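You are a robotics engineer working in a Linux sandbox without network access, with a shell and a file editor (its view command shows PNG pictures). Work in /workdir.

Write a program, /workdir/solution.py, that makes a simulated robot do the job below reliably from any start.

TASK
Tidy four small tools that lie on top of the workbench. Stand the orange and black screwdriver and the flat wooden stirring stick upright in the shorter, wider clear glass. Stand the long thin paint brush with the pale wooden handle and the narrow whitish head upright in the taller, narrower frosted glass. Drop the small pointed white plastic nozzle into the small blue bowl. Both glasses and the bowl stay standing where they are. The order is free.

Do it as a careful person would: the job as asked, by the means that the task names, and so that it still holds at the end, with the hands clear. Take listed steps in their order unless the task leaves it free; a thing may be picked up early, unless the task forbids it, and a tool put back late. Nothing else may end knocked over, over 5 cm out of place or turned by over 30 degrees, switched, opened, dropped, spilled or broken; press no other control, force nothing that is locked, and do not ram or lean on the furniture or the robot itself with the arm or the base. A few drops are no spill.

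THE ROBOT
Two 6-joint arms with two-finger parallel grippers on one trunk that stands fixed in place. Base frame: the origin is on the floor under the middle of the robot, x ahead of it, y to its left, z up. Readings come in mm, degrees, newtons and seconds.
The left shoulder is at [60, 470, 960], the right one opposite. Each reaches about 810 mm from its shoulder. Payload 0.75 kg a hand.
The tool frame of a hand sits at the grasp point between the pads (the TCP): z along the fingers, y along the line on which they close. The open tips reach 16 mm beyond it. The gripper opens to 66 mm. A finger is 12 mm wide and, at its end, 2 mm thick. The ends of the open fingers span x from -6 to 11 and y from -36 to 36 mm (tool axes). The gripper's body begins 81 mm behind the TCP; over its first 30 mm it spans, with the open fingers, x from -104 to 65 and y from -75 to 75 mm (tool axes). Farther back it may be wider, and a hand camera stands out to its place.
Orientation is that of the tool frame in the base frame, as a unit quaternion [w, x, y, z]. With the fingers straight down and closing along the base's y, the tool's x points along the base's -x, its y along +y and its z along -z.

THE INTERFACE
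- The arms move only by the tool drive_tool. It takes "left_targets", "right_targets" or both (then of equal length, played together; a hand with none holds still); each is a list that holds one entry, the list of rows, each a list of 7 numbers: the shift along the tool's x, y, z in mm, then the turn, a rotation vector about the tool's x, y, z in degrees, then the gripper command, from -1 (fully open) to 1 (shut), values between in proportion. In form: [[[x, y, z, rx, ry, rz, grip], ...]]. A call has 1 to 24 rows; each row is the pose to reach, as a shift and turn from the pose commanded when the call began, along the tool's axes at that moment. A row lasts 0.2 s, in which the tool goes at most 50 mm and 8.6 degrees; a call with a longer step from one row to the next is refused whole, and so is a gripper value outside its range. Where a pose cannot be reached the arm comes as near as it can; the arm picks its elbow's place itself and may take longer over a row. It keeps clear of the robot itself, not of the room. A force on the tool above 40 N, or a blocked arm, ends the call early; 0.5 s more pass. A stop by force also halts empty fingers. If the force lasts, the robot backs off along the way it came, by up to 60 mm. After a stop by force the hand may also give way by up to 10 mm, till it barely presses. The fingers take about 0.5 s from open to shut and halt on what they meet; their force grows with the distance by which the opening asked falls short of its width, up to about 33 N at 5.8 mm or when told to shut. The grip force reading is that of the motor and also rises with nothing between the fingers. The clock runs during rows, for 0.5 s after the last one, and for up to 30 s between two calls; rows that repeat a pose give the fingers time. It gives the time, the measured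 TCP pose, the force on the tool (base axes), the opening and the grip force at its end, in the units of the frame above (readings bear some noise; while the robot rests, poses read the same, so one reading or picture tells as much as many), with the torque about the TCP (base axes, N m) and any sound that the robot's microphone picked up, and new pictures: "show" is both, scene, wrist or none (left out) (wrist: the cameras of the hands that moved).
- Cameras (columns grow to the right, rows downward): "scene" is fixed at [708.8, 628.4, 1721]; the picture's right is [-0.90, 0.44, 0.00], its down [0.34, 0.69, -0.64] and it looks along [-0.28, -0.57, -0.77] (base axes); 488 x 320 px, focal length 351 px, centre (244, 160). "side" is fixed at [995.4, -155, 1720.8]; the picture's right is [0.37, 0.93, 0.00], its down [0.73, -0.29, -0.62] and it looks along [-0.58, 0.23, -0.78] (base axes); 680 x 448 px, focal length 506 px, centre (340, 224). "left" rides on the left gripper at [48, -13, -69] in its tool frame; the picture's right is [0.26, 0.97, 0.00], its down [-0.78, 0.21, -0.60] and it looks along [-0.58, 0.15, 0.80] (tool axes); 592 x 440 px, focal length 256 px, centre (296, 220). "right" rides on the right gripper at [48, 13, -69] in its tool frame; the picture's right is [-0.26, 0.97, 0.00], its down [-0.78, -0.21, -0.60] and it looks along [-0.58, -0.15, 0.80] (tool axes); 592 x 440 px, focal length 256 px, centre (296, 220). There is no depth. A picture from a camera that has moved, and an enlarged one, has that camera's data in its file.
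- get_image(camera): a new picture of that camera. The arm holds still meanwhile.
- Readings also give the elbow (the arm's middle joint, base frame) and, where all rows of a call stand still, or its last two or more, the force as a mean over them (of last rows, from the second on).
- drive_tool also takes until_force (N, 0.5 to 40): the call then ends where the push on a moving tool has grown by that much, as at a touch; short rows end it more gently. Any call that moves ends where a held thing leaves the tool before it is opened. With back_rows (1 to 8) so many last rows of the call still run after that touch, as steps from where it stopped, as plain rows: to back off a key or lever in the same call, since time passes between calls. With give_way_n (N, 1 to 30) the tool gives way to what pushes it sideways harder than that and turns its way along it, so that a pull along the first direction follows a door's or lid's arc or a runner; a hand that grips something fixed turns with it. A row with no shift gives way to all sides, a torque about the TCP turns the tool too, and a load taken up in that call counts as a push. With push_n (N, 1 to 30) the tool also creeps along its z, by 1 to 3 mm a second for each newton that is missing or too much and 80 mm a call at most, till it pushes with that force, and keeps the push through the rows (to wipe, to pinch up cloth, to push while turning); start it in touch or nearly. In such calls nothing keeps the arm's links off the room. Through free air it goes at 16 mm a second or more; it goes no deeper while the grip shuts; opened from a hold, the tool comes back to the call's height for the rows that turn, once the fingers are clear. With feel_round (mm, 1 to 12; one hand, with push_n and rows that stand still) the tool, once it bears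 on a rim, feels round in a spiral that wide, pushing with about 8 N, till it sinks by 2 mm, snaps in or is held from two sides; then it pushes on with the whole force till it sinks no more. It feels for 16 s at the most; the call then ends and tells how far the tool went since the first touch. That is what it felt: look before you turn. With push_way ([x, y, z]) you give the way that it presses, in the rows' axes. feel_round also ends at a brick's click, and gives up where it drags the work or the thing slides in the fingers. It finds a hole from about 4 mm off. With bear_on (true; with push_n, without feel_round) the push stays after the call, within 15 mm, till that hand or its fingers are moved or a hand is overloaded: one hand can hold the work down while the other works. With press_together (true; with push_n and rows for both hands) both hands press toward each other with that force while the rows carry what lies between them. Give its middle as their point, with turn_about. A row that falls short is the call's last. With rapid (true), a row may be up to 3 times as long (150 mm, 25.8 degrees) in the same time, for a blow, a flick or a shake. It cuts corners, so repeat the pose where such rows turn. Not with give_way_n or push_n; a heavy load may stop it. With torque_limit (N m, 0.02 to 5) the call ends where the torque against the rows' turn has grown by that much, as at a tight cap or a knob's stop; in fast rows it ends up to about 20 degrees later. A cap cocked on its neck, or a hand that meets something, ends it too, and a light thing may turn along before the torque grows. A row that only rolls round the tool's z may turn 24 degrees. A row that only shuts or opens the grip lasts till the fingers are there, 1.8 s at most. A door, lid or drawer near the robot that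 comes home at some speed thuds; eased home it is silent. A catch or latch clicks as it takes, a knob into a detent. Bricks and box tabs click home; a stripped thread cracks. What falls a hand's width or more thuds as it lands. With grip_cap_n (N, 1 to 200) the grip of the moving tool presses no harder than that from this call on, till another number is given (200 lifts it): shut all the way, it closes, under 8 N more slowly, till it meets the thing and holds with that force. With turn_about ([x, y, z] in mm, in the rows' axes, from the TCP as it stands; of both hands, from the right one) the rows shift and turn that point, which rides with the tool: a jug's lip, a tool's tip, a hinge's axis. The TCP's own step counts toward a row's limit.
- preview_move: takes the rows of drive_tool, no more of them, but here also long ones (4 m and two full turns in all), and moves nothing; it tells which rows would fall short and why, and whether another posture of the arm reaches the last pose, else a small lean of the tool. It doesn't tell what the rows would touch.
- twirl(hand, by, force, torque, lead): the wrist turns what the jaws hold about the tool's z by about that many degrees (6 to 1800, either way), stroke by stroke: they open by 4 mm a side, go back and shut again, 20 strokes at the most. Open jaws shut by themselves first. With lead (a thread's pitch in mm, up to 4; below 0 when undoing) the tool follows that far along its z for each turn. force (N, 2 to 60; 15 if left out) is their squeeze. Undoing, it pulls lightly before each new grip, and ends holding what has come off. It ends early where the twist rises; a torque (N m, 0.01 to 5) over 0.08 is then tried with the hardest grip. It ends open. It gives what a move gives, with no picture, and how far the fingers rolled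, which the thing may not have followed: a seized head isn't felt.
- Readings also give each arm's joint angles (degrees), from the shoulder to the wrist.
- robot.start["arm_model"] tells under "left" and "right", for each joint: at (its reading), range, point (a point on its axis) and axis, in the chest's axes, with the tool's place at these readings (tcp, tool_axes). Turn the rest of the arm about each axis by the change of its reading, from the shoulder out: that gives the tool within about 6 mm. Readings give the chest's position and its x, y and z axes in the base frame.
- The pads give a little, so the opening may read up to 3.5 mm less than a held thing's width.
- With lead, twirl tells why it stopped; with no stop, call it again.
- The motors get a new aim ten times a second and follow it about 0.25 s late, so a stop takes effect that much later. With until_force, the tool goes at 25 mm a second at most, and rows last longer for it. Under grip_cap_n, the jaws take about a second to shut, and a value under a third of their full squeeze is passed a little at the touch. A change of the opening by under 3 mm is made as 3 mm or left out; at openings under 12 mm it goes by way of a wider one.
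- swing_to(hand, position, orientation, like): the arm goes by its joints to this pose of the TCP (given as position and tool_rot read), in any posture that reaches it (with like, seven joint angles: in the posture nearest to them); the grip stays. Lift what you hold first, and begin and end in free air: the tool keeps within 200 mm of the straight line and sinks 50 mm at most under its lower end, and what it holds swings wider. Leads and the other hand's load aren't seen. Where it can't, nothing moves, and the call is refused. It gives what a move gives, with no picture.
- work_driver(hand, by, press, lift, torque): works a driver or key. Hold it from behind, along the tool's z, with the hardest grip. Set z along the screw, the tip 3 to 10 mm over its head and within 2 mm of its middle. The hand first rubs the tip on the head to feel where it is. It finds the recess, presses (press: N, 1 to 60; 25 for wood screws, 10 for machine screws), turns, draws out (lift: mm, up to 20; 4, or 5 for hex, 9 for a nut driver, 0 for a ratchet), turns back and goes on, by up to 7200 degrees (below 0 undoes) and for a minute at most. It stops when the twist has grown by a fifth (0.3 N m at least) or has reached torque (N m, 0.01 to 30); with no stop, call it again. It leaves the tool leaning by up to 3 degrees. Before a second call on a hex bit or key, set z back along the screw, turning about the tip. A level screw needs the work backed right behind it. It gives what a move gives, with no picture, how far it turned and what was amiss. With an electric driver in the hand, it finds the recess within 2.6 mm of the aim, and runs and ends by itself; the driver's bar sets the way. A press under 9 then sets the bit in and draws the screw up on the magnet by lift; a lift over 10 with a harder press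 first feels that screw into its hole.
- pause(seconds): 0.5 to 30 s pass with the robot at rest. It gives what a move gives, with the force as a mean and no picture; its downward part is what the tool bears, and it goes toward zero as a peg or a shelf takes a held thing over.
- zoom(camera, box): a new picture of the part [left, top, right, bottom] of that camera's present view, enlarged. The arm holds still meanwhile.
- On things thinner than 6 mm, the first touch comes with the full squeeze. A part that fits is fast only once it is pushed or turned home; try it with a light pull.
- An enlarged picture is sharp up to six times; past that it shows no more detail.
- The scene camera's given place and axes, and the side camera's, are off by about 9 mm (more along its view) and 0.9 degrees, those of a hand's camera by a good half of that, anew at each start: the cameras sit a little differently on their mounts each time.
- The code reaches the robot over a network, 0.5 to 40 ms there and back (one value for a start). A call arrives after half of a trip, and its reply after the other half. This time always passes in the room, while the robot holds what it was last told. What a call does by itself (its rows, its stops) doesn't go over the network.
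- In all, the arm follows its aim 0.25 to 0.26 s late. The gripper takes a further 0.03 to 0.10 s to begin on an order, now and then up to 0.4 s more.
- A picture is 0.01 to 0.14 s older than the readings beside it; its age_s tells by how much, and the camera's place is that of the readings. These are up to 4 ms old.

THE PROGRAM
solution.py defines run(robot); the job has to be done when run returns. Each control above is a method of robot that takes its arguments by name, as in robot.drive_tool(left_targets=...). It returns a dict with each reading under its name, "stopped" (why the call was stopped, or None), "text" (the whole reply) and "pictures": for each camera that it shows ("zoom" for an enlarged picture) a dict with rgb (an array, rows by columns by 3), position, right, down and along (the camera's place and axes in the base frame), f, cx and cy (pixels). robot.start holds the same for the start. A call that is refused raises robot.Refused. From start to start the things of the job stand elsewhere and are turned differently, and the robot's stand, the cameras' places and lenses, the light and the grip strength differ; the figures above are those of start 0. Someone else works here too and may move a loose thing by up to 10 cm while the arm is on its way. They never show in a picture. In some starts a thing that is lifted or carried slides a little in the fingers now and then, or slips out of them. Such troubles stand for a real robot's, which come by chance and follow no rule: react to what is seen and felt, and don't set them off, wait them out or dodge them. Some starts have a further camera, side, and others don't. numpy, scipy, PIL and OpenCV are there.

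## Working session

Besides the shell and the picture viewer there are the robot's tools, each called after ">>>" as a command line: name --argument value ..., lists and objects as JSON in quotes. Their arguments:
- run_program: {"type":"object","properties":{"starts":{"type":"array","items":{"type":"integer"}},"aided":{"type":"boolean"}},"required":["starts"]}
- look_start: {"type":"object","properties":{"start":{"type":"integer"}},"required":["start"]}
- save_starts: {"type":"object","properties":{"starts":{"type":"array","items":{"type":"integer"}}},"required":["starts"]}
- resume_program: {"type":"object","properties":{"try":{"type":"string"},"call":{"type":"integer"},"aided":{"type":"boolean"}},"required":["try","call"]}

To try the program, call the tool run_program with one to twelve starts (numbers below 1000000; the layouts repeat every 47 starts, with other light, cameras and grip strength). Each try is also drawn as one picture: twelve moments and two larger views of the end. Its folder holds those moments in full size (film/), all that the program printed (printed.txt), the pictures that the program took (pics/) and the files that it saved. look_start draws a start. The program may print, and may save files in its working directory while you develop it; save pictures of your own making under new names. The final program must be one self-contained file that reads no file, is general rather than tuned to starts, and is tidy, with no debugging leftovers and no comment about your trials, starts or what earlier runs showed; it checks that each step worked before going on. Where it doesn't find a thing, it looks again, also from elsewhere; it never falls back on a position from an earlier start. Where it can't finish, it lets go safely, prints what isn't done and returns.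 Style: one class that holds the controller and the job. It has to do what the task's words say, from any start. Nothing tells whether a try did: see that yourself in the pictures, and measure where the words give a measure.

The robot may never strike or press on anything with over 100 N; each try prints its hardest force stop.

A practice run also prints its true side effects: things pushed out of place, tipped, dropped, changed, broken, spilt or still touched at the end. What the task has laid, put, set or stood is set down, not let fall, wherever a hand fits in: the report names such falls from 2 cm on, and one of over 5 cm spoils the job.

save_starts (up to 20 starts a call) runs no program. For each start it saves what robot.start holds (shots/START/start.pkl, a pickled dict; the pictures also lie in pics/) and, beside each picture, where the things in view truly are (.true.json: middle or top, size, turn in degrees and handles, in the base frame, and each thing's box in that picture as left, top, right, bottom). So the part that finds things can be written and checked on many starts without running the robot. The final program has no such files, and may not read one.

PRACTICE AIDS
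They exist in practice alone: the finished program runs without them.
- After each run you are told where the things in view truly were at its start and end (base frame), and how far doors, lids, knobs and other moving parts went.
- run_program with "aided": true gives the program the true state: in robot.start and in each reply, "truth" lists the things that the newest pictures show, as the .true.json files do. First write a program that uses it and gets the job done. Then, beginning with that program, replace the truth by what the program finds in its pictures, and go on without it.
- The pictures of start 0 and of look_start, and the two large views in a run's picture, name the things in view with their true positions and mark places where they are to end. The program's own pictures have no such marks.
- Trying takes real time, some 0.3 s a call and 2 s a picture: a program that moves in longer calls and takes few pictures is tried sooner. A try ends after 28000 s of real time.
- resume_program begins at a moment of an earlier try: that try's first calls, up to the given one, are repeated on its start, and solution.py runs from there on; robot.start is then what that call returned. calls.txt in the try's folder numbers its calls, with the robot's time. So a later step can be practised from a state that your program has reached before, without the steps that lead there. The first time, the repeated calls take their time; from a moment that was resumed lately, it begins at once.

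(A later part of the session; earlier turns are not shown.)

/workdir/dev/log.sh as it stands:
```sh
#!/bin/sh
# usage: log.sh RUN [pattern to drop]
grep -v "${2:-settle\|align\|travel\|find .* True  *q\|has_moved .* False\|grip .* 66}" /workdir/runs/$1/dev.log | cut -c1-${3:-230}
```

```bash
cd /workdir; sed -n 1,330p dev/src/50_control.py
```

```text
# ---------------------------------------------------------------- the controller and the job

PARKED = {"left": (250.0, 470.0, 1200.0), "right": (250.0, -470.0, 1200.0)}
SURVEY = {"left": [(480, 330), (560, 230), (520, 60)], "right": [(480, -200), (580, -100), (520, 60)]}
FOUND = {"screwdriver": 0.45, "brush": 0.5, "stick": 0.58, "nozzle": 0.66, "clear glass": 0.4, "frosted glass": 0.36,
         "bowl": 0.55}  # the least quality of a fit that counts, anywhere on the bench
EXPECTED = {"screwdriver": 0.33, "brush": 0.33, "stick": 0.33, "nozzle": 0.45, "clear glass": 0.3, "frosted glass": 0.27,
            "bowl": 0.45}  # and where the thing is expected
HELD = 0.39  # and where it is in a hand
STATIONS = (((1, 3), (0.57, 4), (0.12, 3)), ((1, 6), (0.3, 6)))  # shares of the way into a glass, and into the bowl,
# at which a thing is measured, each with its tolerance
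STOCK = ("bowl", "frosted glass", "clear glass", "brush", "screwdriver", "stick", "nozzle")  # in the order sought
RIVALS = {"clear glass": "frosted glass", "frosted glass": "clear glass"}


class Setback(Exception):
    """A step did not work; the job takes stock and goes on from what it finds."""


class Tidier:
    def __init__(self, robot):
        self.robot, self.state = robot, dict(robot.start)
        self.random = np.random.default_rng(0)
        self.cameras = {name: view_of(name, picture) for name, picture in robot.start["pictures"].items()}
        self.fixed = [name for name in self.cameras if name not in HANDS]
        self.arms = {}
        for hand in HANDS:
            arm = arm_from_model(self.state["arm_model"][hand], np.array(self.state["chest position"]))
            arm.command, arm.aim = self.tool(hand), self.joints(hand)
            arm.way, arm.trim, arm.opening = np.zeros(6), np.zeros(6), FULL_OPENING
            arm.load = arm.way_out = None
            arm.mount = arm.given_mount = np.linalg.inv(arm.command) @ self.cameras[hand].given
            arm.error = np.eye(4)  # the true tool pose in the frame of the one that is read
            self.arms[hand] = arm
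        self.height, self.area, self.map = BENCH_HEIGHT, WORK_AREA, None
        self.things, self.clutter = {}, np.zeros((0, 3))  # where each thing was last seen; points of all else
        self.found, self.handled, self.done = set(), set(), set()
        self.attempts = dict.fromkeys(HOMES, 0)

    # ------------------------------------------------------------ moving

    def tool(self, hand):
        """The tool pose as the motors read it."""
        w, x, y, z = self.state[hand + "_tool_rot"]
        return pose(Rotation.from_quat([x, y, z, w]).as_matrix(), self.state[hand + "_position"])

    def joints(self, hand):
        return np.array(self.state[hand + "_joint angles"])[JOINTS]

    def width(self, hand):
        return self.state[hand + "_gripper_width"]

    def drive(self, hand, poses, **options):
        """Commands these tool poses, one a row."""
        arm, rows = self.arms[hand], []
        for target in poses:
            last = rows[-1] if rows else arm.command
            count = int(np.max(np.array(gap(last, target)) / [48, 8.2])) + 1
            rows.extend(between(last, target, np.arange(1, count + 1) / count))
        grip = 1 - 2 * arm.opening / FULL_OPENING
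        for part in np.array_split(np.array(rows), -(-len(rows) // 24)):
            steps = np.linalg.inv(arm.command) @ part
            table = np.column_stack([steps[:, :3, 3], turn_of(steps[:, :3, :3]), np.full(len(part), grip)])
            self.state.update(self.robot.drive_tool(**{hand + "_targets": [table.tolist()]}, **options))
            if self.state["stopped"]:
                arm.command, arm.aim, arm.trim = self.tool(hand), self.joints(hand), np.zeros(6)
                raise Setback(f"the {hand} hand was stopped: {self.state['stopped']}")
            arm.command = part[-1]

    def grip(self, hand, opening, **options):
        arm = self.arms[hand]
        arm.opening = opening
        self.drive(hand, [arm.command] * 3, **options)

    def follow(self, hand, waypoints, speed):
        """Moves through joint waypoints, leading each joint by its friction."""
        arm, commands = self.arms[hand], []
        for q in eased(np.array([arm.aim, *waypoints]), arm, speed):
            arm.way = np.where(np.abs(q - arm.aim) > 0.08, np.sign(q - arm.aim), arm.way)
            arm.aim = q
            commands.append(q + arm.trim + friction_lead(arm, q, arm.way))
        self.drive(hand, forward(arm, np.array(commands))[0])
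        if np.abs(self.joints(hand) - arm.aim).max() > 15:
            arm.aim = self.joints(hand)
            raise Setback(f"the {hand} arm did not follow its way")

    def settle(self, hand, tolerance=2.0, rounds=4):
        """Trims the command until the readings show the pose aimed at."""
        arm = self.arms[hand]
        for _ in range(rounds):
            distance, angle = gap(self.tool(hand), forward(arm, arm.aim)[0])
            if distance < tolerance and angle < tolerance / 2:
                return
            miss = np.clip(arm.aim - self.joints(hand), -2, 2)
            miss[np.abs(miss) < 0.12] = 0
            arm.trim = np.clip(arm.trim + np.where(miss * arm.way < 0, 0.5, 0.9) * miss, -3, 3)
            arm.way = np.where(miss != 0, np.sign(miss), arm.way)
            self.drive(hand, [forward(arm, arm.aim + arm.trim + friction_lead(arm, arm.aim, arm.way))[0]])

    def glide(self, hand, tool, speed=15):
        """Moves straight to a tool pose, as it would read."""
        arm = self.arms[hand]
        waypoints = inverse(arm, between(forward(arm, arm.aim)[0], tool, np.linspace(0, 1, 7)))
        if joint_room(arm, waypoints).min() < -5 or np.abs(np.diff(waypoints, axis=0)).max() > 40:
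            raise Setback(f"the {hand} hand cannot go straight on")
        self.follow(hand, waypoints[1:], speed)

    def travel(self, hand, tool):
        """Moves around all obstacles to a tool pose, as it would read."""
        arm = self.arms[hand]
        goal, room = inverse(arm, tool), self.room(hand)
        if joint_room(arm, goal) < -5:
            raise Setback(f"the {hand} hand cannot reach its goal")
        for _ in range(3 * (np.abs(goal - arm.aim).max() > 0.5)):
            waypoints, free = route(room, arm, goal, self.width(hand), arm.load, self.random)
            if free > 4:
                return self.follow(hand, waypoints, 30 if arm.load else 42)
        if np.abs(goal - arm.aim).max() > 0.5:
            raise Setback(f"the {hand} hand finds no free way")

    def park(self):
        for hand in sorted(HANDS, key=lambda hand: -self.tool(hand)[0, 3]):
            self.travel(hand, pose(axes(-UP, -heading(0.0)), PARKED[hand]))
            if self.arms[hand].opening < FULL_OPENING:
                self.grip(hand, FULL_OPENING)

    def room(self, hand, without=(), other_at=None):
        """What a hand has to keep clear of."""
        other = self.arms[other_hand(hand)]
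        held = [arm.load.name for arm in self.arms.values() if arm.load]
        points = [self.skin_of(name) for name in self.things if name not in [*without, *held]]
        q = other.aim[None] if other_at is None else np.vstack([other.aim, other_at])
        return Record(things=cKDTree(np.concatenate([self.clutter, *points])), height=self.height,
                      arm=cKDTree(arm_balls(other, q, FULL_OPENING, other.load)[0].reshape(-1, 3)))

    def skin_of(self, name):
        return placed(self.things[name], skin(SHAPES[name]))

    # ------------------------------------------------------------ looking

    def enlarged(self, whole, points, pixel_size=1.0):
        """A view of these points at about pixel_size mm a pixel, stitched from enlarged pictures."""
        pixels, depth = project(whole, points)
        size = np.array(whole.rgb.shape[1::-1])
        low, high = np.maximum(pixels.min(0) - 8, 0), np.minimum(pixels.max(0) + 8, size)
        if depth.min() < 20 or np.any(high - low < 4):
            return []
        times = int(np.clip(round(depth.mean() / whole.f / pixel_size), 1, 6))
        tile = size / times
        count = np.ceil((high - low) / tile - 0.08).clip(1, times).astype(int)
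        span = count * np.floor(tile)
        first = np.round(np.clip((low + high - span) / 2, 0, size - span))
        tiles = []
        for index in np.ndindex(*count):
            corner = np.minimum(first + index * np.floor(tile), np.floor(size - tile))
            reply = self.robot.zoom(camera=whole.name, box=[*corner.tolist(), *(corner + tile).tolist()])
            tiles.append(view_of(whole.name, reply["pictures"]["zoom"], whole.frame))
        return [stitch(tiles)]

    def fixed_views(self, points, pixel_size=1.0):
        return [view for name in self.fixed for view in self.enlarged(self.cameras[name], points, pixel_size)]

    def hand_view(self, hand):
        """A new picture from a hand's camera, posed by what is known of that arm's error."""
        arm = self.arms[hand]
        view = view_of(hand, self.robot.get_image(camera=hand)["pictures"][hand])
        view.tool = view.given @ np.linalg.inv(arm.given_mount)
        view.frame = view.tool @ arm.error @ arm.mount
        return view

    def learn_error(self, view):
        arm = self.arms[view.name]
        arm.error = np.linalg.inv(view.tool) @ view.frame @ np.linalg.inv(arm.mount)

    def aligned_views(self, hand):
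        """A hand's new view, if the bench's grain tells where it was taken from."""
        if (self.tool(hand) @ self.arms[hand].mount)[2, 2] > -0.2:
            return []
        view = self.hand_view(hand)
        if align(view, self.map, self.height) < 14:
            return []
        self.learn_error(view)
        return [view]

    def watch(self, hand, points, other_at=None, least_distance=280):
        """Takes a hand to where its camera sees these points, out of the other arm's and the cameras' way."""
        arm, middle, count = self.arms[hand], points.mean(0), 1500
        outward = np.degrees(np.arctan2(*(middle - arm.shoulder)[1::-1]))
        way, slant = outward + self.random.normal(0, 30, count), np.radians(self.random.uniform(25, 62, (count, 1)))
        along, distance = heading(way) * np.sin(slant) - UP * np.cos(slant), self.random.uniform(least_distance, 580, count)
        right = heading(way + 90 + self.random.normal(0, 15, count))
        eyes = middle - distance[:, None] * along
        tools = pose(axes(along, right), eyes) @ np.linalg.inv(arm.error @ arm.mount)
        cost = awkwardness(self.room(hand, other_at=other_at), arm, tools, FULL_OPENING, wanted=35)
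        cost += ((distance - 340) / 250) ** 2 + (np.maximum(self.height + 200 - tools[:, 2, 3], 0) / 40) ** 2
        tools, eyes, cost = (a[np.argsort(cost)[:150]] for a in (tools, eyes, cost))
        if not np.isfinite(cost[0]):
            raise Setback(f"the {hand} hand finds no place to look from")
        other = self.arms[other_hand(hand)]
        own = arm_balls(arm, np.nan_to_num(inverse(arm, tools)), FULL_OPENING)
        cost += 3 * hidden_share(eyes, points, own[0][:, :12], own[1][:12])
        cost += 4 * hidden_share(eyes, points, *arm_balls(other, other.aim if other_at is None else other_at[0], 30))
        for name in self.fixed:
            eye = self.cameras[name].frame[:3, 3]
            cost += 2 * hidden_share(eye, points, *own)
            cost += 0.5 * (unit((eyes - middle) * [1, 1, 0]) @ unit((eye - middle) * [1, 1, 0])) ** 2
        self.travel(hand, tools[np.argmin(cost)])

    def look_down(self, hand, spot):
        """Points a hand's camera at a spot of the bench from high above."""
        arm, target = self.arms[hand], np.array([*spot, self.height])
        outward = unit((target - arm.shoulder) * [1, 1, 0])
        rotation = axes(0.15 * outward - UP, -outward)
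        self.travel(hand, pose(rotation, target - 320 * rotation @ unit([-0.65, 0, 0.75])))

    def area_points(self):
        return np.array([(x, y, self.height + z) for x in (220, 800) for y in (-320, 520) for z in (0, 100)])

    def survey(self):
        """Looks the bench over with all cameras, and brings their views into one frame."""
        self.park()
        fixed = sorted(self.fixed_views(self.area_points()), key=lambda view: -view.f)
        taken = []
        for hand in HANDS:
            for spot in SURVEY[hand]:
                self.look_down(hand, spot)
                taken.append(self.hand_view(hand))
            self.park()
            arm = self.arms[hand]
            mount = measured_mount([view for view in taken if view.name == hand], arm.given_mount)
            arm.mount = arm.mount if mount is None else mount
        views = fixed[:1]
        for view in 2 * (fixed[1:] + taken):
            if not any(view is known for known in views):
                if align(view, merge([top_view(known, self.height) for known in views]), self.height):
                    views.append(view)
        for view in taken:
            view.given = view.tool @ self.arms[view.name].mount
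        for _ in range(2):
            self.height = adjust(views, self.height)
        self.map = merge([top_view(view, self.height) for view in views])
        for view in views:
            if view.name in HANDS:
                self.learn_error(view)
            else:
                self.cameras[view.name].frame = view.frame
        self.fixed = [view.name for view in views if view.name not in HANDS]
        self.area = bench_area(views, self.height)
        return views

    def is_other_thing(self, name, fit, views):
        """Whether a fit lies on a thing already found, or is better explained by the other glass."""
        if name in RIVALS and refine(views, SHAPES[RIVALS[name]], fit.frame, STANDING).score > fit.score:
            return True
        middle = middle_of(name, fit.frame)
        if name == "nozzle" and np.any(norm(self.clutter[:, :2] - middle[:2]) < 10):
            return True
        return any(norm(self.skin_of(other) - middle).min() < 10 for other in self.found & set(HOMES))

    def fit_in_place(self, name, views):
        shape = SHAPES[name]
        spread = STANDING if name in FLOORS else (1.5, 0.2, 0, 0.3, 3, 10) if shape.flat else (3, 1.5, 0, 1.5, 3, 5)
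        return refine(views, shape, self.things[name], spread)

    def find_inside(self, name, views):
        """Whether a tool is seen in its glass or bowl."""
        shape, home, frame = SHAPES[name], self.things[HOMES[name]], self.things[name]
        fit = refine(views, shape, frame, (2, 2, 6 * shape.flat, 3, 3, 2))
        if fit.quality < FOUND[name] and name != "nozzle":
            fit = max(fit, search_around(views, shape, frame, (7, 7, 20 * shape.flat, 8, 8, 3), 60), key=merit)
        if fit.quality < FOUND[name] - 0.05 or not is_inside(name, fit.frame, home):
            fit = max(fit, search_inside(views, name, home), key=merit)
        if fit.quality < EXPECTED[name] or not is_inside(name, fit.frame, home):
            return False
        self.things[name] = fit.frame
        return True

    def find(self, name, views):
        """Looks for a thing in these views, a handled tool also in its glass or bowl, and notes where it is."""
        self.found.discard(name)
        self.done.discard(name)
        if name in self.handled and HOMES[name] in self.found and self.find_inside(name, views):
            self.found.add(name)
            self.done.add(name)
            return True
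        if name in self.things and name not in self.handled:
            fit = self.fit_in_place(name, views)
            if fit.quality > EXPECTED[name] + 0.1 * (name in HOMES) and max(gap(fit.frame, self.things[name])) < 5:
                self.things[name] = fit.frame
                self.found.add(name)
                return True
        areas = [self.area]
        if name in self.things:
            near = middle_of(name, self.things[name])[:2, None] + [-200, 200]
            areas.insert(0, np.clip(near, self.area[:, :1], self.area[:, 1:]))
        for area in areas:
            for fit in search(views, name, self.height, area):
                if fit.quality > FOUND[name] and not self.is_other_thing(name, fit, views):
                    self.things[name] = fit.frame
                    self.found.add(name)
                    return True
        return False

    def overview(self):
        """Views of the whole bench from the fixed cameras and from both hands."""
        self.park()
        views = self.fixed_views(self.area_points())
        for hand in HANDS:
            self.watch(hand, ring(np.array([*SURVEY[hand][1], self.height + 40]), 100), least_distance=380)
            views += self.aligned_views(hand)
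        return views

    def take_stock(self):
        """Finds every thing anew; for what is missed, the hands look again from elsewhere."""
        first = self.map is None
        views = self.survey() if first else self.overview()
        self.found = set()
        missing = [name for name in STOCK if not self.find(name, views)]
        likely = [HOMES[name] if name in self.handled else name for name in missing] + missing
        spots = [self.things[name][:2, 3] for name in likely if name in self.things] + SURVEY["left"] + SURVEY["right"]
        for spot in spots[:8]:
            if not missing:
                break
            print("looking again for", ", ".join(missing))
            for hand in HANDS:
                with suppress(Setback):
                    self.watch(hand, ring(np.array([*spot, self.height + 30]), 40))
                    views = views + self.aligned_views(hand)
```

```bash
cd /workdir; sed -n 330,660p dev/src/50_control.py; cat dev/devtail.py
```

```text
                    views = views + self.aligned_views(hand)
            missing = [name for name in missing if not self.find(name, views)]
        if first:
            known = np.concatenate([np.zeros((1, 3))] + [self.skin_of(name) for name in self.things])
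            self.clutter = clutter(views, self.height, self.area, known)
        self.park()

    def has_moved(self, name, views):
        """Fits a thing near where it was; True if that place shows and the thing is no longer just there."""
        frame, fit = self.things[name], self.fit_in_place(name, views)
        if fit.quality < EXPECTED[name] + 0.07 * (name in HOMES):
            return fit.seen > 0.7
        self.things[name] = fit.frame
        return max(gap(frame, fit.frame)) > 10

    def held(self, hand):
        """The frame of what a hand holds."""
        arm = self.arms[hand]
        return self.tool(hand) @ arm.error @ arm.load.frame

    def tool_for(self, hand, frames, load=None):
        """The tool poses, as they would read, that bring what a hand holds to these frames."""
        arm = self.arms[hand]
        return frames @ np.linalg.inv(arm.error @ (load or arm.load).frame)

    def refit_load(self, hand, views):
        """Measures how a thing lies in the hand; False if it has slid there or does not show clearly."""
        load, frame = self.arms[hand].load, self.held(hand)
        shape, pivot = SHAPES[load.name], np.linalg.inv(load.frame)[2, 3]
        if load.name == "nozzle":  # the fingers hide most of it
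            fit = refine(views, shape, frame, (0, 0, 0, 5, 5, 5))
        else:
            fit = refine(views, shape, frame, (2, 3, 2 * shape.flat, 4, 4, 6), pivot)
            for spread in ((3, 5, 3 * shape.flat, 9, 9, 12), (3, 30, 3 * shape.flat, 7, 7, 25)):
                if fit.quality < 0.52 - 0.003 * spread[1]:
                    fit = max(fit, search_around(views, shape, frame, spread, pivot), key=merit)
        if fit.quality < HELD:
            return load.name == "nozzle"
        load.frame = load.frame @ np.linalg.inv(frame) @ fit.frame
        distance, angle = gap(frame, fit.frame)
        return distance < 35 and angle < 10

    # ------------------------------------------------------------ planning

    def rests_of(self, name):
        """Frames in which a tool may be let go in its glass or bowl, and what each costs."""
        home = shifted(np.eye(4), self.things[HOMES[name]][:3, 3])
        sharing = {other: np.linalg.inv(home) @ self.things[other] for other in self.inside(HOMES[name])}
        frames, cost = rests(name, self.random, sharing)
        tops = placed(frames, UP[None] * SHAPES[name].length)[:, 0, :2] + home[:2, 3]
        for other in set(self.things) - self.done - {name, HOMES[name], "bowl", "nozzle"}:
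            cost += (50 / (cKDTree(self.skin_of(other)[:, :2]).query(tops)[0] + 30)) ** 2
        return home @ frames, cost

    def inside(self, home):
        return [name for name in self.done if HOMES[name] == home]

    def placing(self, hand, load, rooms, rests):
        """The cost of the best of these rests for what a hand holds, and that rest."""
        arm, name, opening = self.arms[hand], load.name, load.opening
        tools = self.tool_for(hand, rests[0], load)
        left = np.argsort(rests[1] + strain(arm, inverse(arm, tools)))[:600]
        frames, tools = rests[0][left], tools[left]
        above = self.tool_for(hand, raised(name, frames), load)
        cost = rests[1][left] + awkwardness(rooms[0], arm, tools, opening)
        for room, poses, carried in ((rooms[0], above, load), (rooms[0], (tools + above) / 2, None),
                                     (rooms[1], (tools + above) / 2, load), (rooms[0], leaving(name, tools), None)):
            left = np.isfinite(cost)
            cost[left] += 0.5 * awkwardness(room, arm, poses[left], opening, carried, wanted=12)
        left = np.argsort(cost)[:40]
        frames, cost, q = frames[left], cost[left], np.nan_to_num(inverse(arm, above[left]))
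        lower_end = self.things[HOMES[name]][:3, 3] + np.outer([0.5, 1, 1.4], UP * SHAPES[HOMES[name]].length)
        for camera in self.fixed:
            cost += 0.7 * hidden_share(self.cameras[camera].frame[:3, 3], lower_end, *arm_balls(arm, q, opening))
        return cost.min(), frames[np.argmin(cost)]

    def rooms(self, hand, name):
        """What a hand must keep clear of, and what the thing in it must."""
        return self.room(hand, [name]), self.room(hand, [name, HOMES[name], *self.inside(HOMES[name])])

    def plan(self, name):
        """The hand and grip with which a tool is best picked up and put away, or None."""
        shape, rests, best = SHAPES[name], self.rests_of(name), Record(cost=np.inf)
        frames = [self.things[name]] + shape.flat * [self.things[name] @ pose(np.diag([1, -1, -1]), UP * shape.length)]
        for kind, hand, frame in product(GRIPS[name], HANDS, frames):
            arm, rooms, opening = self.arms[hand], self.rooms(hand, name), kind[0]
            choices, costs = grips(name, frame, self.height, *kind)
            tools = frame @ choices @ np.linalg.inv(arm.error)
            for distance, width in ((0, opening), (35, FULL_OPENING), (HOVER, FULL_OPENING)):
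                costs += awkwardness(rooms[0], arm, backed(tools, distance), width) * (1 if distance == 0 else 0.4)
            for i in np.argsort(costs)[:25]:
                if costs[i] >= best.cost:
                    break
                load = Record(name=name, frame=np.linalg.inv(choices[i]), opening=opening)
                lifting = awkwardness(rooms[0], arm, backed(tools[i], [45, HOVER]), opening, load).mean()
                cost = costs[i] + 0.3 * lifting + min(self.placing(hand, load, rooms, rests)[0], DETOUR)
                if cost < best.cost:
                    best = Record(cost=cost, name=name, hand=hand, frame=frame, grip=choices[i], opening=opening)
        return best if np.isfinite(best.cost) else None

    def is_pinned(self, name):
        """Whether another tool lies across this one."""
        own = self.skin_of(name)
        for other in self.found & set(HOMES) - self.done - {name}:
            points = self.skin_of(other)
            distance, index = cKDTree(own[:, :2]).query(points[:, :2])
            if np.any(distance < 5) and np.mean(points[distance < 5, 2] - own[index[distance < 5], 2]) > 0:
                return True
        return False

    def next_plan(self):
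        """A plan for the first tool, in the order of HOMES, that lies free and can be put away with ease."""
        plans = []
        for name in HOMES:
            if name not in self.done and {name, HOMES[name]} <= self.found:
                plan = self.plan(name)
                if plan:
                    plan.cost += 7 * self.attempts[name] + 60 * self.is_pinned(name)
                    plan.cost += 45 * (name == "stick" and "screwdriver" not in self.done)
                    if plan.cost < 12:
                        return plan
                    plans.append(plan)
        return min(plans, key=lambda plan: plan.cost, default=None)

    # ------------------------------------------------------------ the job

    def holds(self, hand):
        load = self.arms[hand].load
        return load is not None and self.width(hand) > 0.5 * load.width

    def pick(self, plan):
        """Steers a hand onto a tool by its camera, pinches the tool and lifts it."""
        name, hand, arm = plan.name, plan.hand, self.arms[plan.hand]
        self.things[name] = plan.frame
        self.attempts[name] += 1

        def goal(distance):
            return backed(self.things[name] @ plan.grip, distance) @ np.linalg.inv(arm.error)

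        self.travel(hand, goal(HOVER))
        arm.way_out = goal(HOVER)
        spot = goal(0)[:3, 3]
        near = [other for other in self.found - self.done if norm(self.skin_of(other) - spot).min() < 200]
        for distance, watched in ((HOVER, near), (35, [name])):
            self.glide(hand, goal(distance))
            for _ in range(3):
                self.settle(hand)
                views = self.aligned_views(hand)
                views += self.fixed_views(np.concatenate([self.skin_of(other) for other in watched]), 1.2)
                for other in watched:
                    if self.has_moved(other, views):
                        raise Setback(f"the {other} has been moved")
                if distance == HOVER or max(np.array(gap(self.tool(hand), goal(distance))) / [4, 1.5]) < 1:
                    break
                self.glide(hand, goal(distance))
        self.grip(hand, plan.opening)
        self.glide(hand, goal(-PRESS.get(name, 0)), 10)
        self.settle(hand, rounds=2)
        if gap(self.tool(hand), goal(0))[0] > 9:
            raise Setback(f"the {hand} hand does not get down to the {name}")
        self.grip(hand, 0, grip_cap_n=SQUEEZE.get(name, 200))
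        shape = SHAPES[name]
        width = 2 * np.interp(plan.grip[2, 3], shape.heights, shape.radii)
        if not max(width - 8, 1.5) < self.width(hand) < width + 6:
            raise Setback(f"the {hand} hand missed the {name}")
        self.handled.add(name)
        arm.load = Record(name=name, frame=np.linalg.inv(plan.grip), opening=plan.opening, width=self.width(hand))
        self.glide(hand, goal(HOVER))
        arm.way_out = None
        self.check_hold(hand)
        self.refit_load(hand, self.aligned_views(hand) + self.fixed_views(self.load_points(hand)))

    def load_points(self, hand):
        return placed(self.held(hand), skin(SHAPES[self.arms[hand].load.name]))

    def check_hold(self, hand):
        if not self.holds(hand):
            raise Setback(f"the {self.arms[hand].load.name} has slipped out of the {hand} hand")

    def observe(self, hand, with_load):
        """Measures the home of what a hand holds, and that thing; False if one of them is not as expected."""
        self.check_hold(hand)
        home = HOMES[self.arms[hand].load.name]
        own = self.aligned_views(hand) if with_load else []
        points = np.concatenate([self.skin_of(home)] + with_load * [self.load_points(hand)])
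        watching = self.aligned_views(other_hand(hand))
        views = self.fixed_views(points) + [view for whole in watching for view in self.enlarged(whole, points, 0.8)]
        if self.has_moved(home, views):
            print(f"the {home} is not where it was")
            views = watching + self.fixed_views(self.area_points())
            if not self.find(home, views):
                raise Setback(f"the {home} is not to be seen")
            for other in self.inside(home):
                self.find(other, views)
            return False
        return not with_load or self.refit_load(hand, own + views)

    def lower(self, hand, rest):
        """Lowers a held thing to its rest, steering by the cameras; False if that has to be planned anew."""
        arm, name = self.arms[hand], self.arms[hand].load.name
        rest = np.linalg.inv(self.things[HOMES[name]]) @ rest

        def goal(share):
            return self.tool_for(hand, raised(name, self.things[HOMES[name]] @ rest, share))

        for share, tolerance in STATIONS[name == "nozzle"]:
            for _ in range(4):
                if joint_room(arm, inverse(arm, np.array([goal(share), goal(0)]))).min() < 0:
                    return False
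                self.glide(hand, goal(share))
                self.settle(hand, rounds=3)
                arm.way_out = goal(1)
                if share < 1 and (self.tool(hand) - goal(share))[2, 3] > (5 if share > 0.3 else 9):
                    print(f"the {name} meets something on its way down")
                    return False
                if not self.observe(hand, True):
                    return False
                miss = self.held(hand) - raised(name, self.things[HOMES[name]] @ rest, share)
                if norm(miss[:2, 3]) < tolerance:
                    break
        self.glide(hand, goal(0), 8)
        self.settle(hand, rounds=2)
        self.check_hold(hand)
        return True

    def put(self, hand):
        """Carries a held tool over its glass or bowl, sets it in and lets go."""
        arm, name = self.arms[hand], self.arms[hand].load.name
        for _ in range(6):
            cost, rest = self.placing(hand, arm.load, self.rooms(hand, name), self.rests_of(name))
            if cost > 2 * DETOUR:
                break
            above, tool = self.tool_for(hand, np.array([raised(name, rest), rest]))
            postures = inverse(arm, np.array([above, tool, leaving(name, tool)]))
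            sights = self.things[HOMES[name]][:3, 3] + np.outer([0.2, 0.7, 1.2, 1.7], UP * SHAPES[HOMES[name]].length)
            with suppress(Setback):
                self.watch(other_hand(hand), sights, postures)
            if self.observe(hand, False):
                self.travel(hand, above)
                if self.lower(hand, rest):
                    return self.let_go(hand, leaving(name, forward(arm, arm.aim)[0]))
                self.back_out(hand)
        raise Setback(f"the {hand} hand finds no way to put the {name} away")

    def let_go(self, hand, way_out):
        arm = self.arms[hand]
        if self.holds(hand):
            self.things[arm.load.name] = self.held(hand)
        opening, arm.load, arm.way_out = arm.load.opening, None, way_out
        self.grip(hand, opening, grip_cap_n=200)
        self.back_out(hand)

    def back_out(self, hand):
        arm = self.arms[hand]
        way_out, arm.way_out = arm.way_out, None
        if way_out is not None:
            self.glide(hand, way_out)

    def lay_down(self, hand):
        """Lays a held tool on a free part of the bench, as flat as the grip allows."""
        arm, room, count = self.arms[hand], self.room(hand), 8000
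        name, opening = arm.load.name, arm.load.opening
        spots = self.random.uniform(self.area[:, 0] + 80, [620, 300], (count, 2))
        tools = pose(axes(self.random.normal(0, 0.4, (count, 3)) - UP, self.random.normal(size=(count, 3))),
                     np.column_stack([spots, np.zeros(count)]))
        points = np.vstack([placed(arm.load.frame, skin(SHAPES[name])[::5]), fingertips(opening)])
        tools[:, 2, 3] = self.height + 2 - placed(tools, points)[..., 2].min(1)
        middles, tools = middle_of(name, tools @ arm.load.frame), tools @ np.linalg.inv(arm.error)
        cost = ((middles[:, 2] - self.height) / 10) ** 2 + np.where(within(self.area, middles, 90), 0, np.inf)
        for home in self.found & set(FLOORS):
            cost += (np.maximum(190 - norm((middles - self.things[home][:3, 3])[:, :2]), 0) / 40) ** 2
        cost += awkwardness(room, arm, tools, opening) + awkwardness(room, arm, backed(tools, HOVER), opening, arm.load)
        cost += awkwardness(room, arm, shifted(tools, 25 * UP), opening, arm.load, wanted=25)
        if not np.isfinite(cost.min()):
            raise Setback(f"the {hand} hand finds no place for the {name}")
        tool = tools[np.argmin(cost)]
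        self.travel(hand, backed(tool, HOVER))
        self.glide(hand, tool, 10)
        self.let_go(hand, backed(tool, HOVER))

    def recover(self):
        """After a setback: leaves both hands empty and in free air."""
        for hand, arm in self.arms.items():
            for _ in range(3):
                try:
                    if self.holds(hand):
                        self.back_out(hand)
                        self.lay_down(hand)
                    elif arm.load:
                        self.let_go(hand, backed(self.tool(hand), 60))
                    else:
                        self.grip(hand, max(arm.opening, 44), grip_cap_n=200)
                        self.back_out(hand)
                    break
                except Setback as setback:
                    print(setback)

    def run(self):
        idle = 0
        for _ in range(14):
            try:
                self.take_stock()
                plan = self.next_plan()
                idle = 0 if plan else idle + 1
                if len(self.done) == len(HOMES) or idle > 2:
                    break
                if plan:
                    self.pick(plan)
                    self.put(plan.hand)
            except (Setback, self.robot.Refused) as setback:
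                print(setback)
                self.recover()
        with suppress(Setback):
            self.park()
        for name in HOMES:
            print(f"the {name} is in the {HOMES[name]}" if name in self.done else f"not done: the {name}")


def run(robot):
    Tidier(robot).run()


# ================================================================ DEV recorder
import pickle, time, traceback, os
TN={'screwdriver':'cross screwdriver','brush':'sash brush','stick':'stirring stick','nozzle':'cartridge nozzle','clear glass':'drinking glass','frosted glass':'frosted glass','bowl':'small bowl'}
np.set_printoptions(precision=1,suppress=True,linewidth=200)
class Dev:
    log=open('dev.log','w'); csv=open('force.txt','w'); calls=0; truth={}; me=None; n=0; t=0; depth=0
    NOSIDE=False; kept=set()
def say(*a): print(f'[{Dev.calls} t{Dev.t:.0f} c{time.process_time():.0f}]',*a,file=Dev.log,flush=True)
_print=print
def print(*a,**k):
    if 'file' not in k: say('>>>',*a)
    _print(*a,**k)
class Spy:
    def __init__(s,r):
        s.r=r; s.start=dict(r.start); s.Refused=r.Refused; s.note(r.start)
        if Dev.NOSIDE: s.start['pictures']={k:v for k,v in s.start['pictures'].items() if k!='side'}
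    def note(s,o):
        for t in o.get('truth') or []: Dev.truth[t['name']]=t
        Dev.t=o.get('t',Dev.t)
    def __getattr__(s,n):
        def f(**k):
            Dev.calls+=1; o=getattr(s.r,n)(**k); s.note(o)
            if n=='drive_tool':
                h='left' if 'left_targets' in k else 'right'; _print(Dev.calls,h,*o[h+'_joint angles'],*o[h+'_force'],int(bool(o['stopped'])),file=Dev.csv,flush=True)
            return o
        return f
def tr(name):
    t=Dev.truth.get(TN[name]); return f"true {t['centre']} tilt {t['tilt']} z {t['foot_top_z']}" if t else ''
def mid(name,F): return (F[:3,3]+F[:3,2]*SHAPES[name].length/2)
def er(name,F):
    t=Dev.truth.get(TN[name]); return (mid(name,F)-t['centre']).round(0) if t else ''
def shot(tag,views,items):
    ims=[]
    for v in views[:6]:
        P=[pixels_of(v,facing(SHAPES[k],F[None],v.frame[:3,3]),SHAPES[k].outline.reshape(-1,3))[0] for k,F in items]
        px=np.concatenate(P); lo,hi=px.min(0),px.max(0); c=(lo+hi)/2; s=360/(max(hi-lo)*1.3+20)
        M=np.array([[s,0,180-s*c[0]],[0,s,180-s*c[1]]],float); im=cv2.warpAffine(v.rgb,M,(360,360),flags=cv2.INTER_AREA)
        for p in px@M[:,:2].T+M[:,2]:
            if 0<=p.min() and p.max()<359: im[int(p[1]+.5),int(p[0]+.5)]=(255,0,255)
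        ims.append(im)
    Dev.n+=1
    if ims: cv2.imwrite(f'v{Dev.n:03d}_{tag}.jpg',np.hstack(ims)[...,::-1],[1,92])
    return Dev.n
def keep(tag,obj):
    def clean(o):
        if isinstance(o,list): return [clean(x) for x in o]
        if isinstance(o,Record) and hasattr(o,'rgb'): return Record(**{**vars(o),'cache':{}})
        return o
    pickle.dump({k:clean(v) for k,v in obj.items()},open(f'k{Dev.n:03d}_{tag}.pkl','wb'))
_refine=refine; FITS=[]
def refine(*a,**k):
    f=_refine(*a,**k); FITS.append(f); return f
def fits(): return ' '.join(f'q{f.quality:.2f}/s{f.seen:.1f}' for f in FITS[-6:])
def wrap(name):
    def deco(after):
        old=getattr(Tidier,name)
        def new(self,*a,**k): return after(self,lambda: old(self,*a,**k),*a,**k)
        setattr(Tidier,name,new)
    return deco
@wrap('find')
def _(s,go,name,views):
    FITS.clear(); r=go(); n=''
    if not r or name in s.done: n=shot('find_'+name[:5],views,[(name,s.things[name])] if name in s.things else [(name,FITS[0].frame)] if FITS else [])
    if not r or (name in s.handled and name not in Dev.kept): keep('find',dict(views=views,name=name,things=s.things,height=s.height,area=s.area,truth=Dev.truth)); Dev.kept.add(name) if name in s.done else 0
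    say('find',name,r,'done' if name in s.done else '',n,fits(),'err '+str(er(name,s.things[name])) if r else '','tilt %.0f'%np.degrees(np.arccos(s.things[name][2,2])) if r else '',tr(name)); return r
@wrap('has_moved')
def _(s,go,name,views):
    FITS.clear(); F=s.things[name]; r=go(); n=shot('moved_'+name[:5],views,[(name,FITS[-1].frame)]) if r or name in HOMES else ''
    if r: keep('moved',dict(views=views,name=name,frame=F))
    say('  has_moved',name,r,n,fits(),mid(name,FITS[-1].frame)-mid(name,F),len(views)); return r
@wrap('refit_load')
def _(s,go,hand,views):
    FITS.clear(); L=s.arms[hand].load; F=s.held(hand); pv=np.linalg.inv(L.frame)[2,3]
    try: r=None; r=go(); return r
    finally:
        W=s.held(hand); n=shot('load',views,[(L.name,W)]); keep('load',dict(views=views,name=L.name,frame=F,pivot=pv,truth=Dev.truth))
        d=np.linalg.inv(F)@W
        say('  load',r,n,''.join(v.name[1] for v in views),'q',' '.join('%.2f'%f.quality for f in FITS[:1]+sorted(FITS[1:],key=merit)[-1:]),'d',d[:3,3].round(0),turn_of(d[:3,:3]).round(0),'foot',(W[:3,3]-s.things[HOMES[L.name]][:3,3]).round(0),'err',er(L.name,W),'w%.1f'%s.width(hand))
@wrap('aligned_views')
def _(s,go,hand):
    r=go(); E=s.arms[hand].error; say('  align',hand,bool(r),'err',turn_of(E[:3,:3]),E[:3,3]); return r
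@wrap('plan')
def _(s,go,name):
    r=go()
    say('plan',name,(r.hand,round(r.cost,1),'at',r.grip[:3,3],'z',r.grip[:3,2].round(2).tolist(),'x',r.grip[:3,0].round(1).tolist(),s.is_pinned(name)) if r else None); return r
@wrap('settle')
def _(s,go,hand,**k):
    c=Dev.calls; T0=s.tool(hand); go(); a=s.arms[hand]; T=s.tool(hand); G=forward(a,a.aim)[0]
    say('  settle',hand,Dev.calls-c,T0[:3,3]-G[:3,3],T[:3,3]-G[:3,3],'%.1f'%gap(T,G)[1],'F',np.array(s.state[hand+'_force']),'trim',a.trim)
@wrap('travel')
def _(s,go,hand,tool):
    c=Dev.calls; go()
    if Dev.calls>c: say('  travel',hand,tool[:3,3],'q',s.arms[hand].aim,'free %.0f'%Dev.free)
_route=route
def route(*a):
    r=_route(*a); Dev.free=r[1]; return r
@wrap('grip')
def _(s,go,hand,opening,**k):
    go(); a=s.arms[hand]; say('  grip',hand,opening,'->',s.width(hand),s.state[hand+'_finger_force'],'tcp',(s.tool(hand)@a.error)[:3,3])
@wrap('pick')
def _(s,go,plan): say('PICK',plan.name); go()
@wrap('put')
def _(s,go,hand): say('PUT'); go()
@wrap('survey')
def _(s,go):
    r=go(); say('survey',len(r),s.height,s.fixed,[(a.mount-a.given_mount)[:3,3] for a in s.arms.values()]); keep('survey',dict(views=r,height=s.height)); return r
def run(robot):
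    try: Tidier(Spy(robot)).run()
    except BaseException: say(traceback.format_exc()); raise
    finally: say('END')
```

```bash
cd /workdir; dev/log.sh 012_start1 | cut -c1-200; ls runs/012_start1 | head -30
```

```text
[29 t20 c7] survey 8 879.506750046247 ['scene', 'side'] [array([ 0.7, -3.4, -6. ]), array([-1.3,  1. ,  5.5])]
[29 t20 c31] plan nozzle ('right', np.float64(2.7), 'at', array([10.6,  0. , 13.8]), 'z', [-0.97, -0.0, -0.26], 'x', [0.3, 0.0, -1.0], False)
[29 t20 c31] PICK nozzle
[46 t62 c32]   grip right 40 -> 40.1 0.0 tcp [ 547.7 -141.8  929.4]
[48 t66 c32]   grip right 0 -> 15.0 12.1 tcp [ 554.9 -130.9  896.5]
[52 t69 c33]   load True 5 ici q 0.37 d [0. 0. 0.] [0. 0. 0.] foot [-119.   32.   91.] err [ 2.  5. -3.] w15.0
[52 t69 c33] PUT
[64 t78 c35]   load True 6 icie q 0.36 d [-0.  0. -0.] [0. 0. 0.] foot [ 19.  13. 118.] err [2. 6. 0.] w14.6
[71 t82 c36]   load True 7 icie q 0.35 d [ 0.  0. -0.] [ 0.  0. -0.] foot [18. 16. 66.] err [ 4.  6. -0.] w14.6
[94 t103 c39] find nozzle True done 8 q0.41/s4.1 q0.72/s4.2 q0.50/s4.0 q0.56/s4.2 q0.71/s4.1 err [3. 2. 2.] tilt 95 true [663.0, -185.0, 892.0] tilt 1 z [884.0, 900.0]
[96 t111 c41] plan screwdriver ('left', np.float64(4.1), 'at', array([ 11.6,   4.2, 121. ]), 'z', [-0.94, -0.34, -0.0], 'x', [0.0, -0.0, 1.0], True)
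[96 t111 c41] plan stick ('left', np.float64(0.7), 'at', array([ 15.9,   0. , 180.8]), 'z', [-0.94, -0.0, -0.34], 'x', [-0.3, 0.0, 0.9], False)
[96 t111 c44] plan brush ('left', np.float64(0.6), 'at', array([  0.,   0., 142.]), 'z', [-0.94, -0.0, -0.34], 'x', [-0.3, 0.0, 0.9], False)
[96 t111 c44] PICK brush
[106 t124 c45]   grip left 44 -> 44.1 0.1 tcp [409.9 360.1 956.6]
[108 t127 c45]   grip left 0 -> 15.0 33.1 tcp [410.  352.6 921.9]
[112 t129 c46]   load True 12 eci q 0.55 d [-1. -0.  3.] [0. 1. 0.] foot [-167.  -16.  100.] err [-0.  1. -0.] w14.8
[112 t129 c46] PUT
[130 t143 c48]   load True 13 ecii q 0.54 d [-2. -0. -1.] [-0.  1. -0.] foot [ 12.  15. 144.] err [2. 0. 2.] w14.8
[139 t146 c49]   load True 14 ecii q 0.53 d [ 0. -1.  0.] [ 0.  0. -0.] foot [  4.   2. 155.] err [1. 1. 1.] w14.8
[147 t149 c50]   load True 15 ecii q 0.51 d [-0.  1. -0.] [0. 0. 0.] foot [ 2.  2. 91.] err [1. 1. 1.] w14.8
[156 t154 c54]   load True 16 ecii q 0.39 0.40 d [-1.  1. -1.] [ 0.  0. -0.] foot [-1.  1. 27.] err [1. 1. 0.] w14.6
[158 t161 c54]   grip left 44 -> 43.5 0.1 tcp [ 586.8  250.3 1032.7]
[179 t180 c58] find brush True done 17 q0.33/s2.8 q0.50/s2.8 q0.48/s2.8 q0.50/s2.8 q0.48/s2.8 err [ 1.  2. -0.] tilt 9 true [590.0, 262.0, 1028.0] tilt 8 z [884.0, 1171.0]
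[179 t180 c58] find nozzle True done 18 q0.70/s4.4 err [4. 1. 1.] tilt 95 true [663.0, -185.0, 892.0] tilt 1 z [884.0, 900.0]
[181 t188 c61] plan screwdriver ('left', np.float64(1.2), 'at', array([ 10.3,   1.8, 122.8]), 'z', [-0.97, -0.17, -0.17], 'x', [-0.2, -0.0, 1.0], False)
[181 t188 c61] PICK screwdriver
[194 t204 c62]   grip left 28 -> 27.6 0.0 tcp [387.6 220.2 931.3]
[196 t208 c62]   grip left 0 -> 5.1 33.7 tcp [383.5 228.9 899.7]
[200 t210 c63]   load True 21 eci q 0.63 d [ 3.  0. -1.] [ 0. -1. -0.] foot [-182.  149.  108.] err [ 0.  0. -4.] w5.1
[200 t210 c63] PUT
[216 t223 c66]   load True 22 ecii q 0.66 d [-2. -0.  1.] [-0.  1.  0.] foot [ 21.  12. 130.] err [ 5. -1. -1.] w4.9
[225 t226 c67]   load True 23 ecii q 0.64 d [0. 0. 0.] [0. 0. 0.] foot [ 11.   3. 136.] err [ 5. -1. -1.] w4.9
[232 t230 c68]   load True 24 ecii q 0.63 d [ 0.  0. -0.] [ 0. -0.  0.] foot [ 9.  1. 85.] err [ 5. -1.  1.] w4.9
[238 t233 c69]   load True 25 ecii q 0.60 d [ 0. -1. -0.] [-0. -0. -0.] foot [ 5.  3. 31.] err [ 5. -1.  0.] w4.9
[240 t236 c69]   grip left 28 -> 27.9 0.0 tcp [ 465.3  105.7 1019.1]
[262 t256 c73] find brush True done 26 q0.49/s2.8 q0.49/s2.8 q0.49/s2.8 q0.49/s2.8 q0.38/s2.8 err [ 0.  2. -1.] tilt 9 true [590.0, 262.0, 1028.0] tilt 8 z [884.0, 1171.0]
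[262 t256 c73] find screwdriver True done 27 q0.63/s2.0 err [ 5. -1.  2.] tilt 0 true [464.0, 107.0, 993.0] tilt 93 z [891.0, 1096.0]
[262 t256 c73] find nozzle True done 28 q0.73/s4.2 err [4. 1. 1.] tilt 95 true [663.0, -185.0, 892.0] tilt 1 z [884.0, 900.0]
[264 t264 c74] plan stick ('left', np.float64(1.1), 'at', array([ 16.1,   0. , 180.8]), 'z', [-0.94, -0.0, -0.34], 'x', [-0.3, 0.0, 0.9], False)
[264 t264 c74] PICK stick
[276 t276 c76]   grip left 48 -> 48.1 0.1 tcp [379.5  -4.1 927.4]
[280 t280 c76]   grip left 0 -> 22.8 32.6 tcp [396.1  -7.9 897.5]
[284 t283 c76]   load True 31 eci q 0.51 d [-1.  1.  2.] [-0.  1. -1.] foot [  77. -124.   73.] err [2. 0. 0.] w22.8
[284 t283 c76] PUT
[301 t300 c80]   load True 32 ecii q 0.49 0.49 d [-28.  -2.   3.] [-0.  8.  1.] foot [ -7.  16. 133.] err [ 1. -0. -0.] w22.6
[311 t306 c81]   load True 33 ecii q 0.52 d [ 1.  1. -1.] [ 0. -0.  1.] foot [-25.   6. 136.] err [2. 1. 1.] w22.6
[319 t309 c82]   load True 34 ecii q 0.51 d [-1.  0. -1.] [0. 0. 0.] foot [-19.   7.  84.] err [ 1.  1. -1.] w22.6
[326 t311 c83]   load True 35 ecii q 0.55 d [ 0. -0. -0.] [-0. -0. -0.] foot [-16.   7.  31.] err [ 1.  0. -2.] w22.6
[329 t316 c83]   grip left 48 -> 47.7 0.1 tcp [ 419.4  113.9 1077.6]
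[351 t336 c85] find brush True done 36 q0.50/s2.8 err [ 1.  0. -1.] tilt 8 true [590.0, 262.0, 1028.0] tilt 8 z [884.0, 1171.0]
[351 t336 c85] find screwdriver True done 37 q0.64/s2.0 err [ 4. -2.  1.] tilt 1 true [464.0, 107.0, 993.0] tilt 93 z [891.0, 1096.0]
[351 t336 c89] find stick True done 38 q0.27/s1.6 q0.34/s1.8 q0.42/s1.7 q0.42/s2.0 q0.35/s1.6 q0.27/s1.8 err [12. 24.  3.] tilt 9 true [428.0, 111.0, 1031.0] tilt 98 z [892.0, 1170.0]
[351 t336 c89] find nozzle True done 39 q0.72/s4.1 err [4. 1. 1.] tilt 94 true [663.0, -185.0, 892.0] tilt 1 z [884.0, 900.0]
[353 t346 c89] >>> the nozzle is in the bowl
[353 t346 c89] >>> the screwdriver is in the clear glass
[353 t346 c89] >>> the stick is in the clear glass
[353 t346 c89] >>> the brush is in the frosted glass
[353 t346 c89] END
calls.txt
dev.log
film
film.png
force.txt
k000_survey.pkl
k005_load.pkl
k006_load.pkl
k007_load.pkl
k008_find.pkl
k012_load.pkl
k013_load.pkl
k014_load.pkl
k015_load.pkl
k016_load.pkl
k017_find.pkl
k021_load.pkl
k022_load.pkl
k023_load.pkl
k024_load.pkl
k025_load.pkl
k027_find.pkl
k031_load.pkl
k032_load.pkl
k033_load.pkl
k034_load.pkl
k035_load.pkl
k038_find.pkl
pics
printed.txt
```

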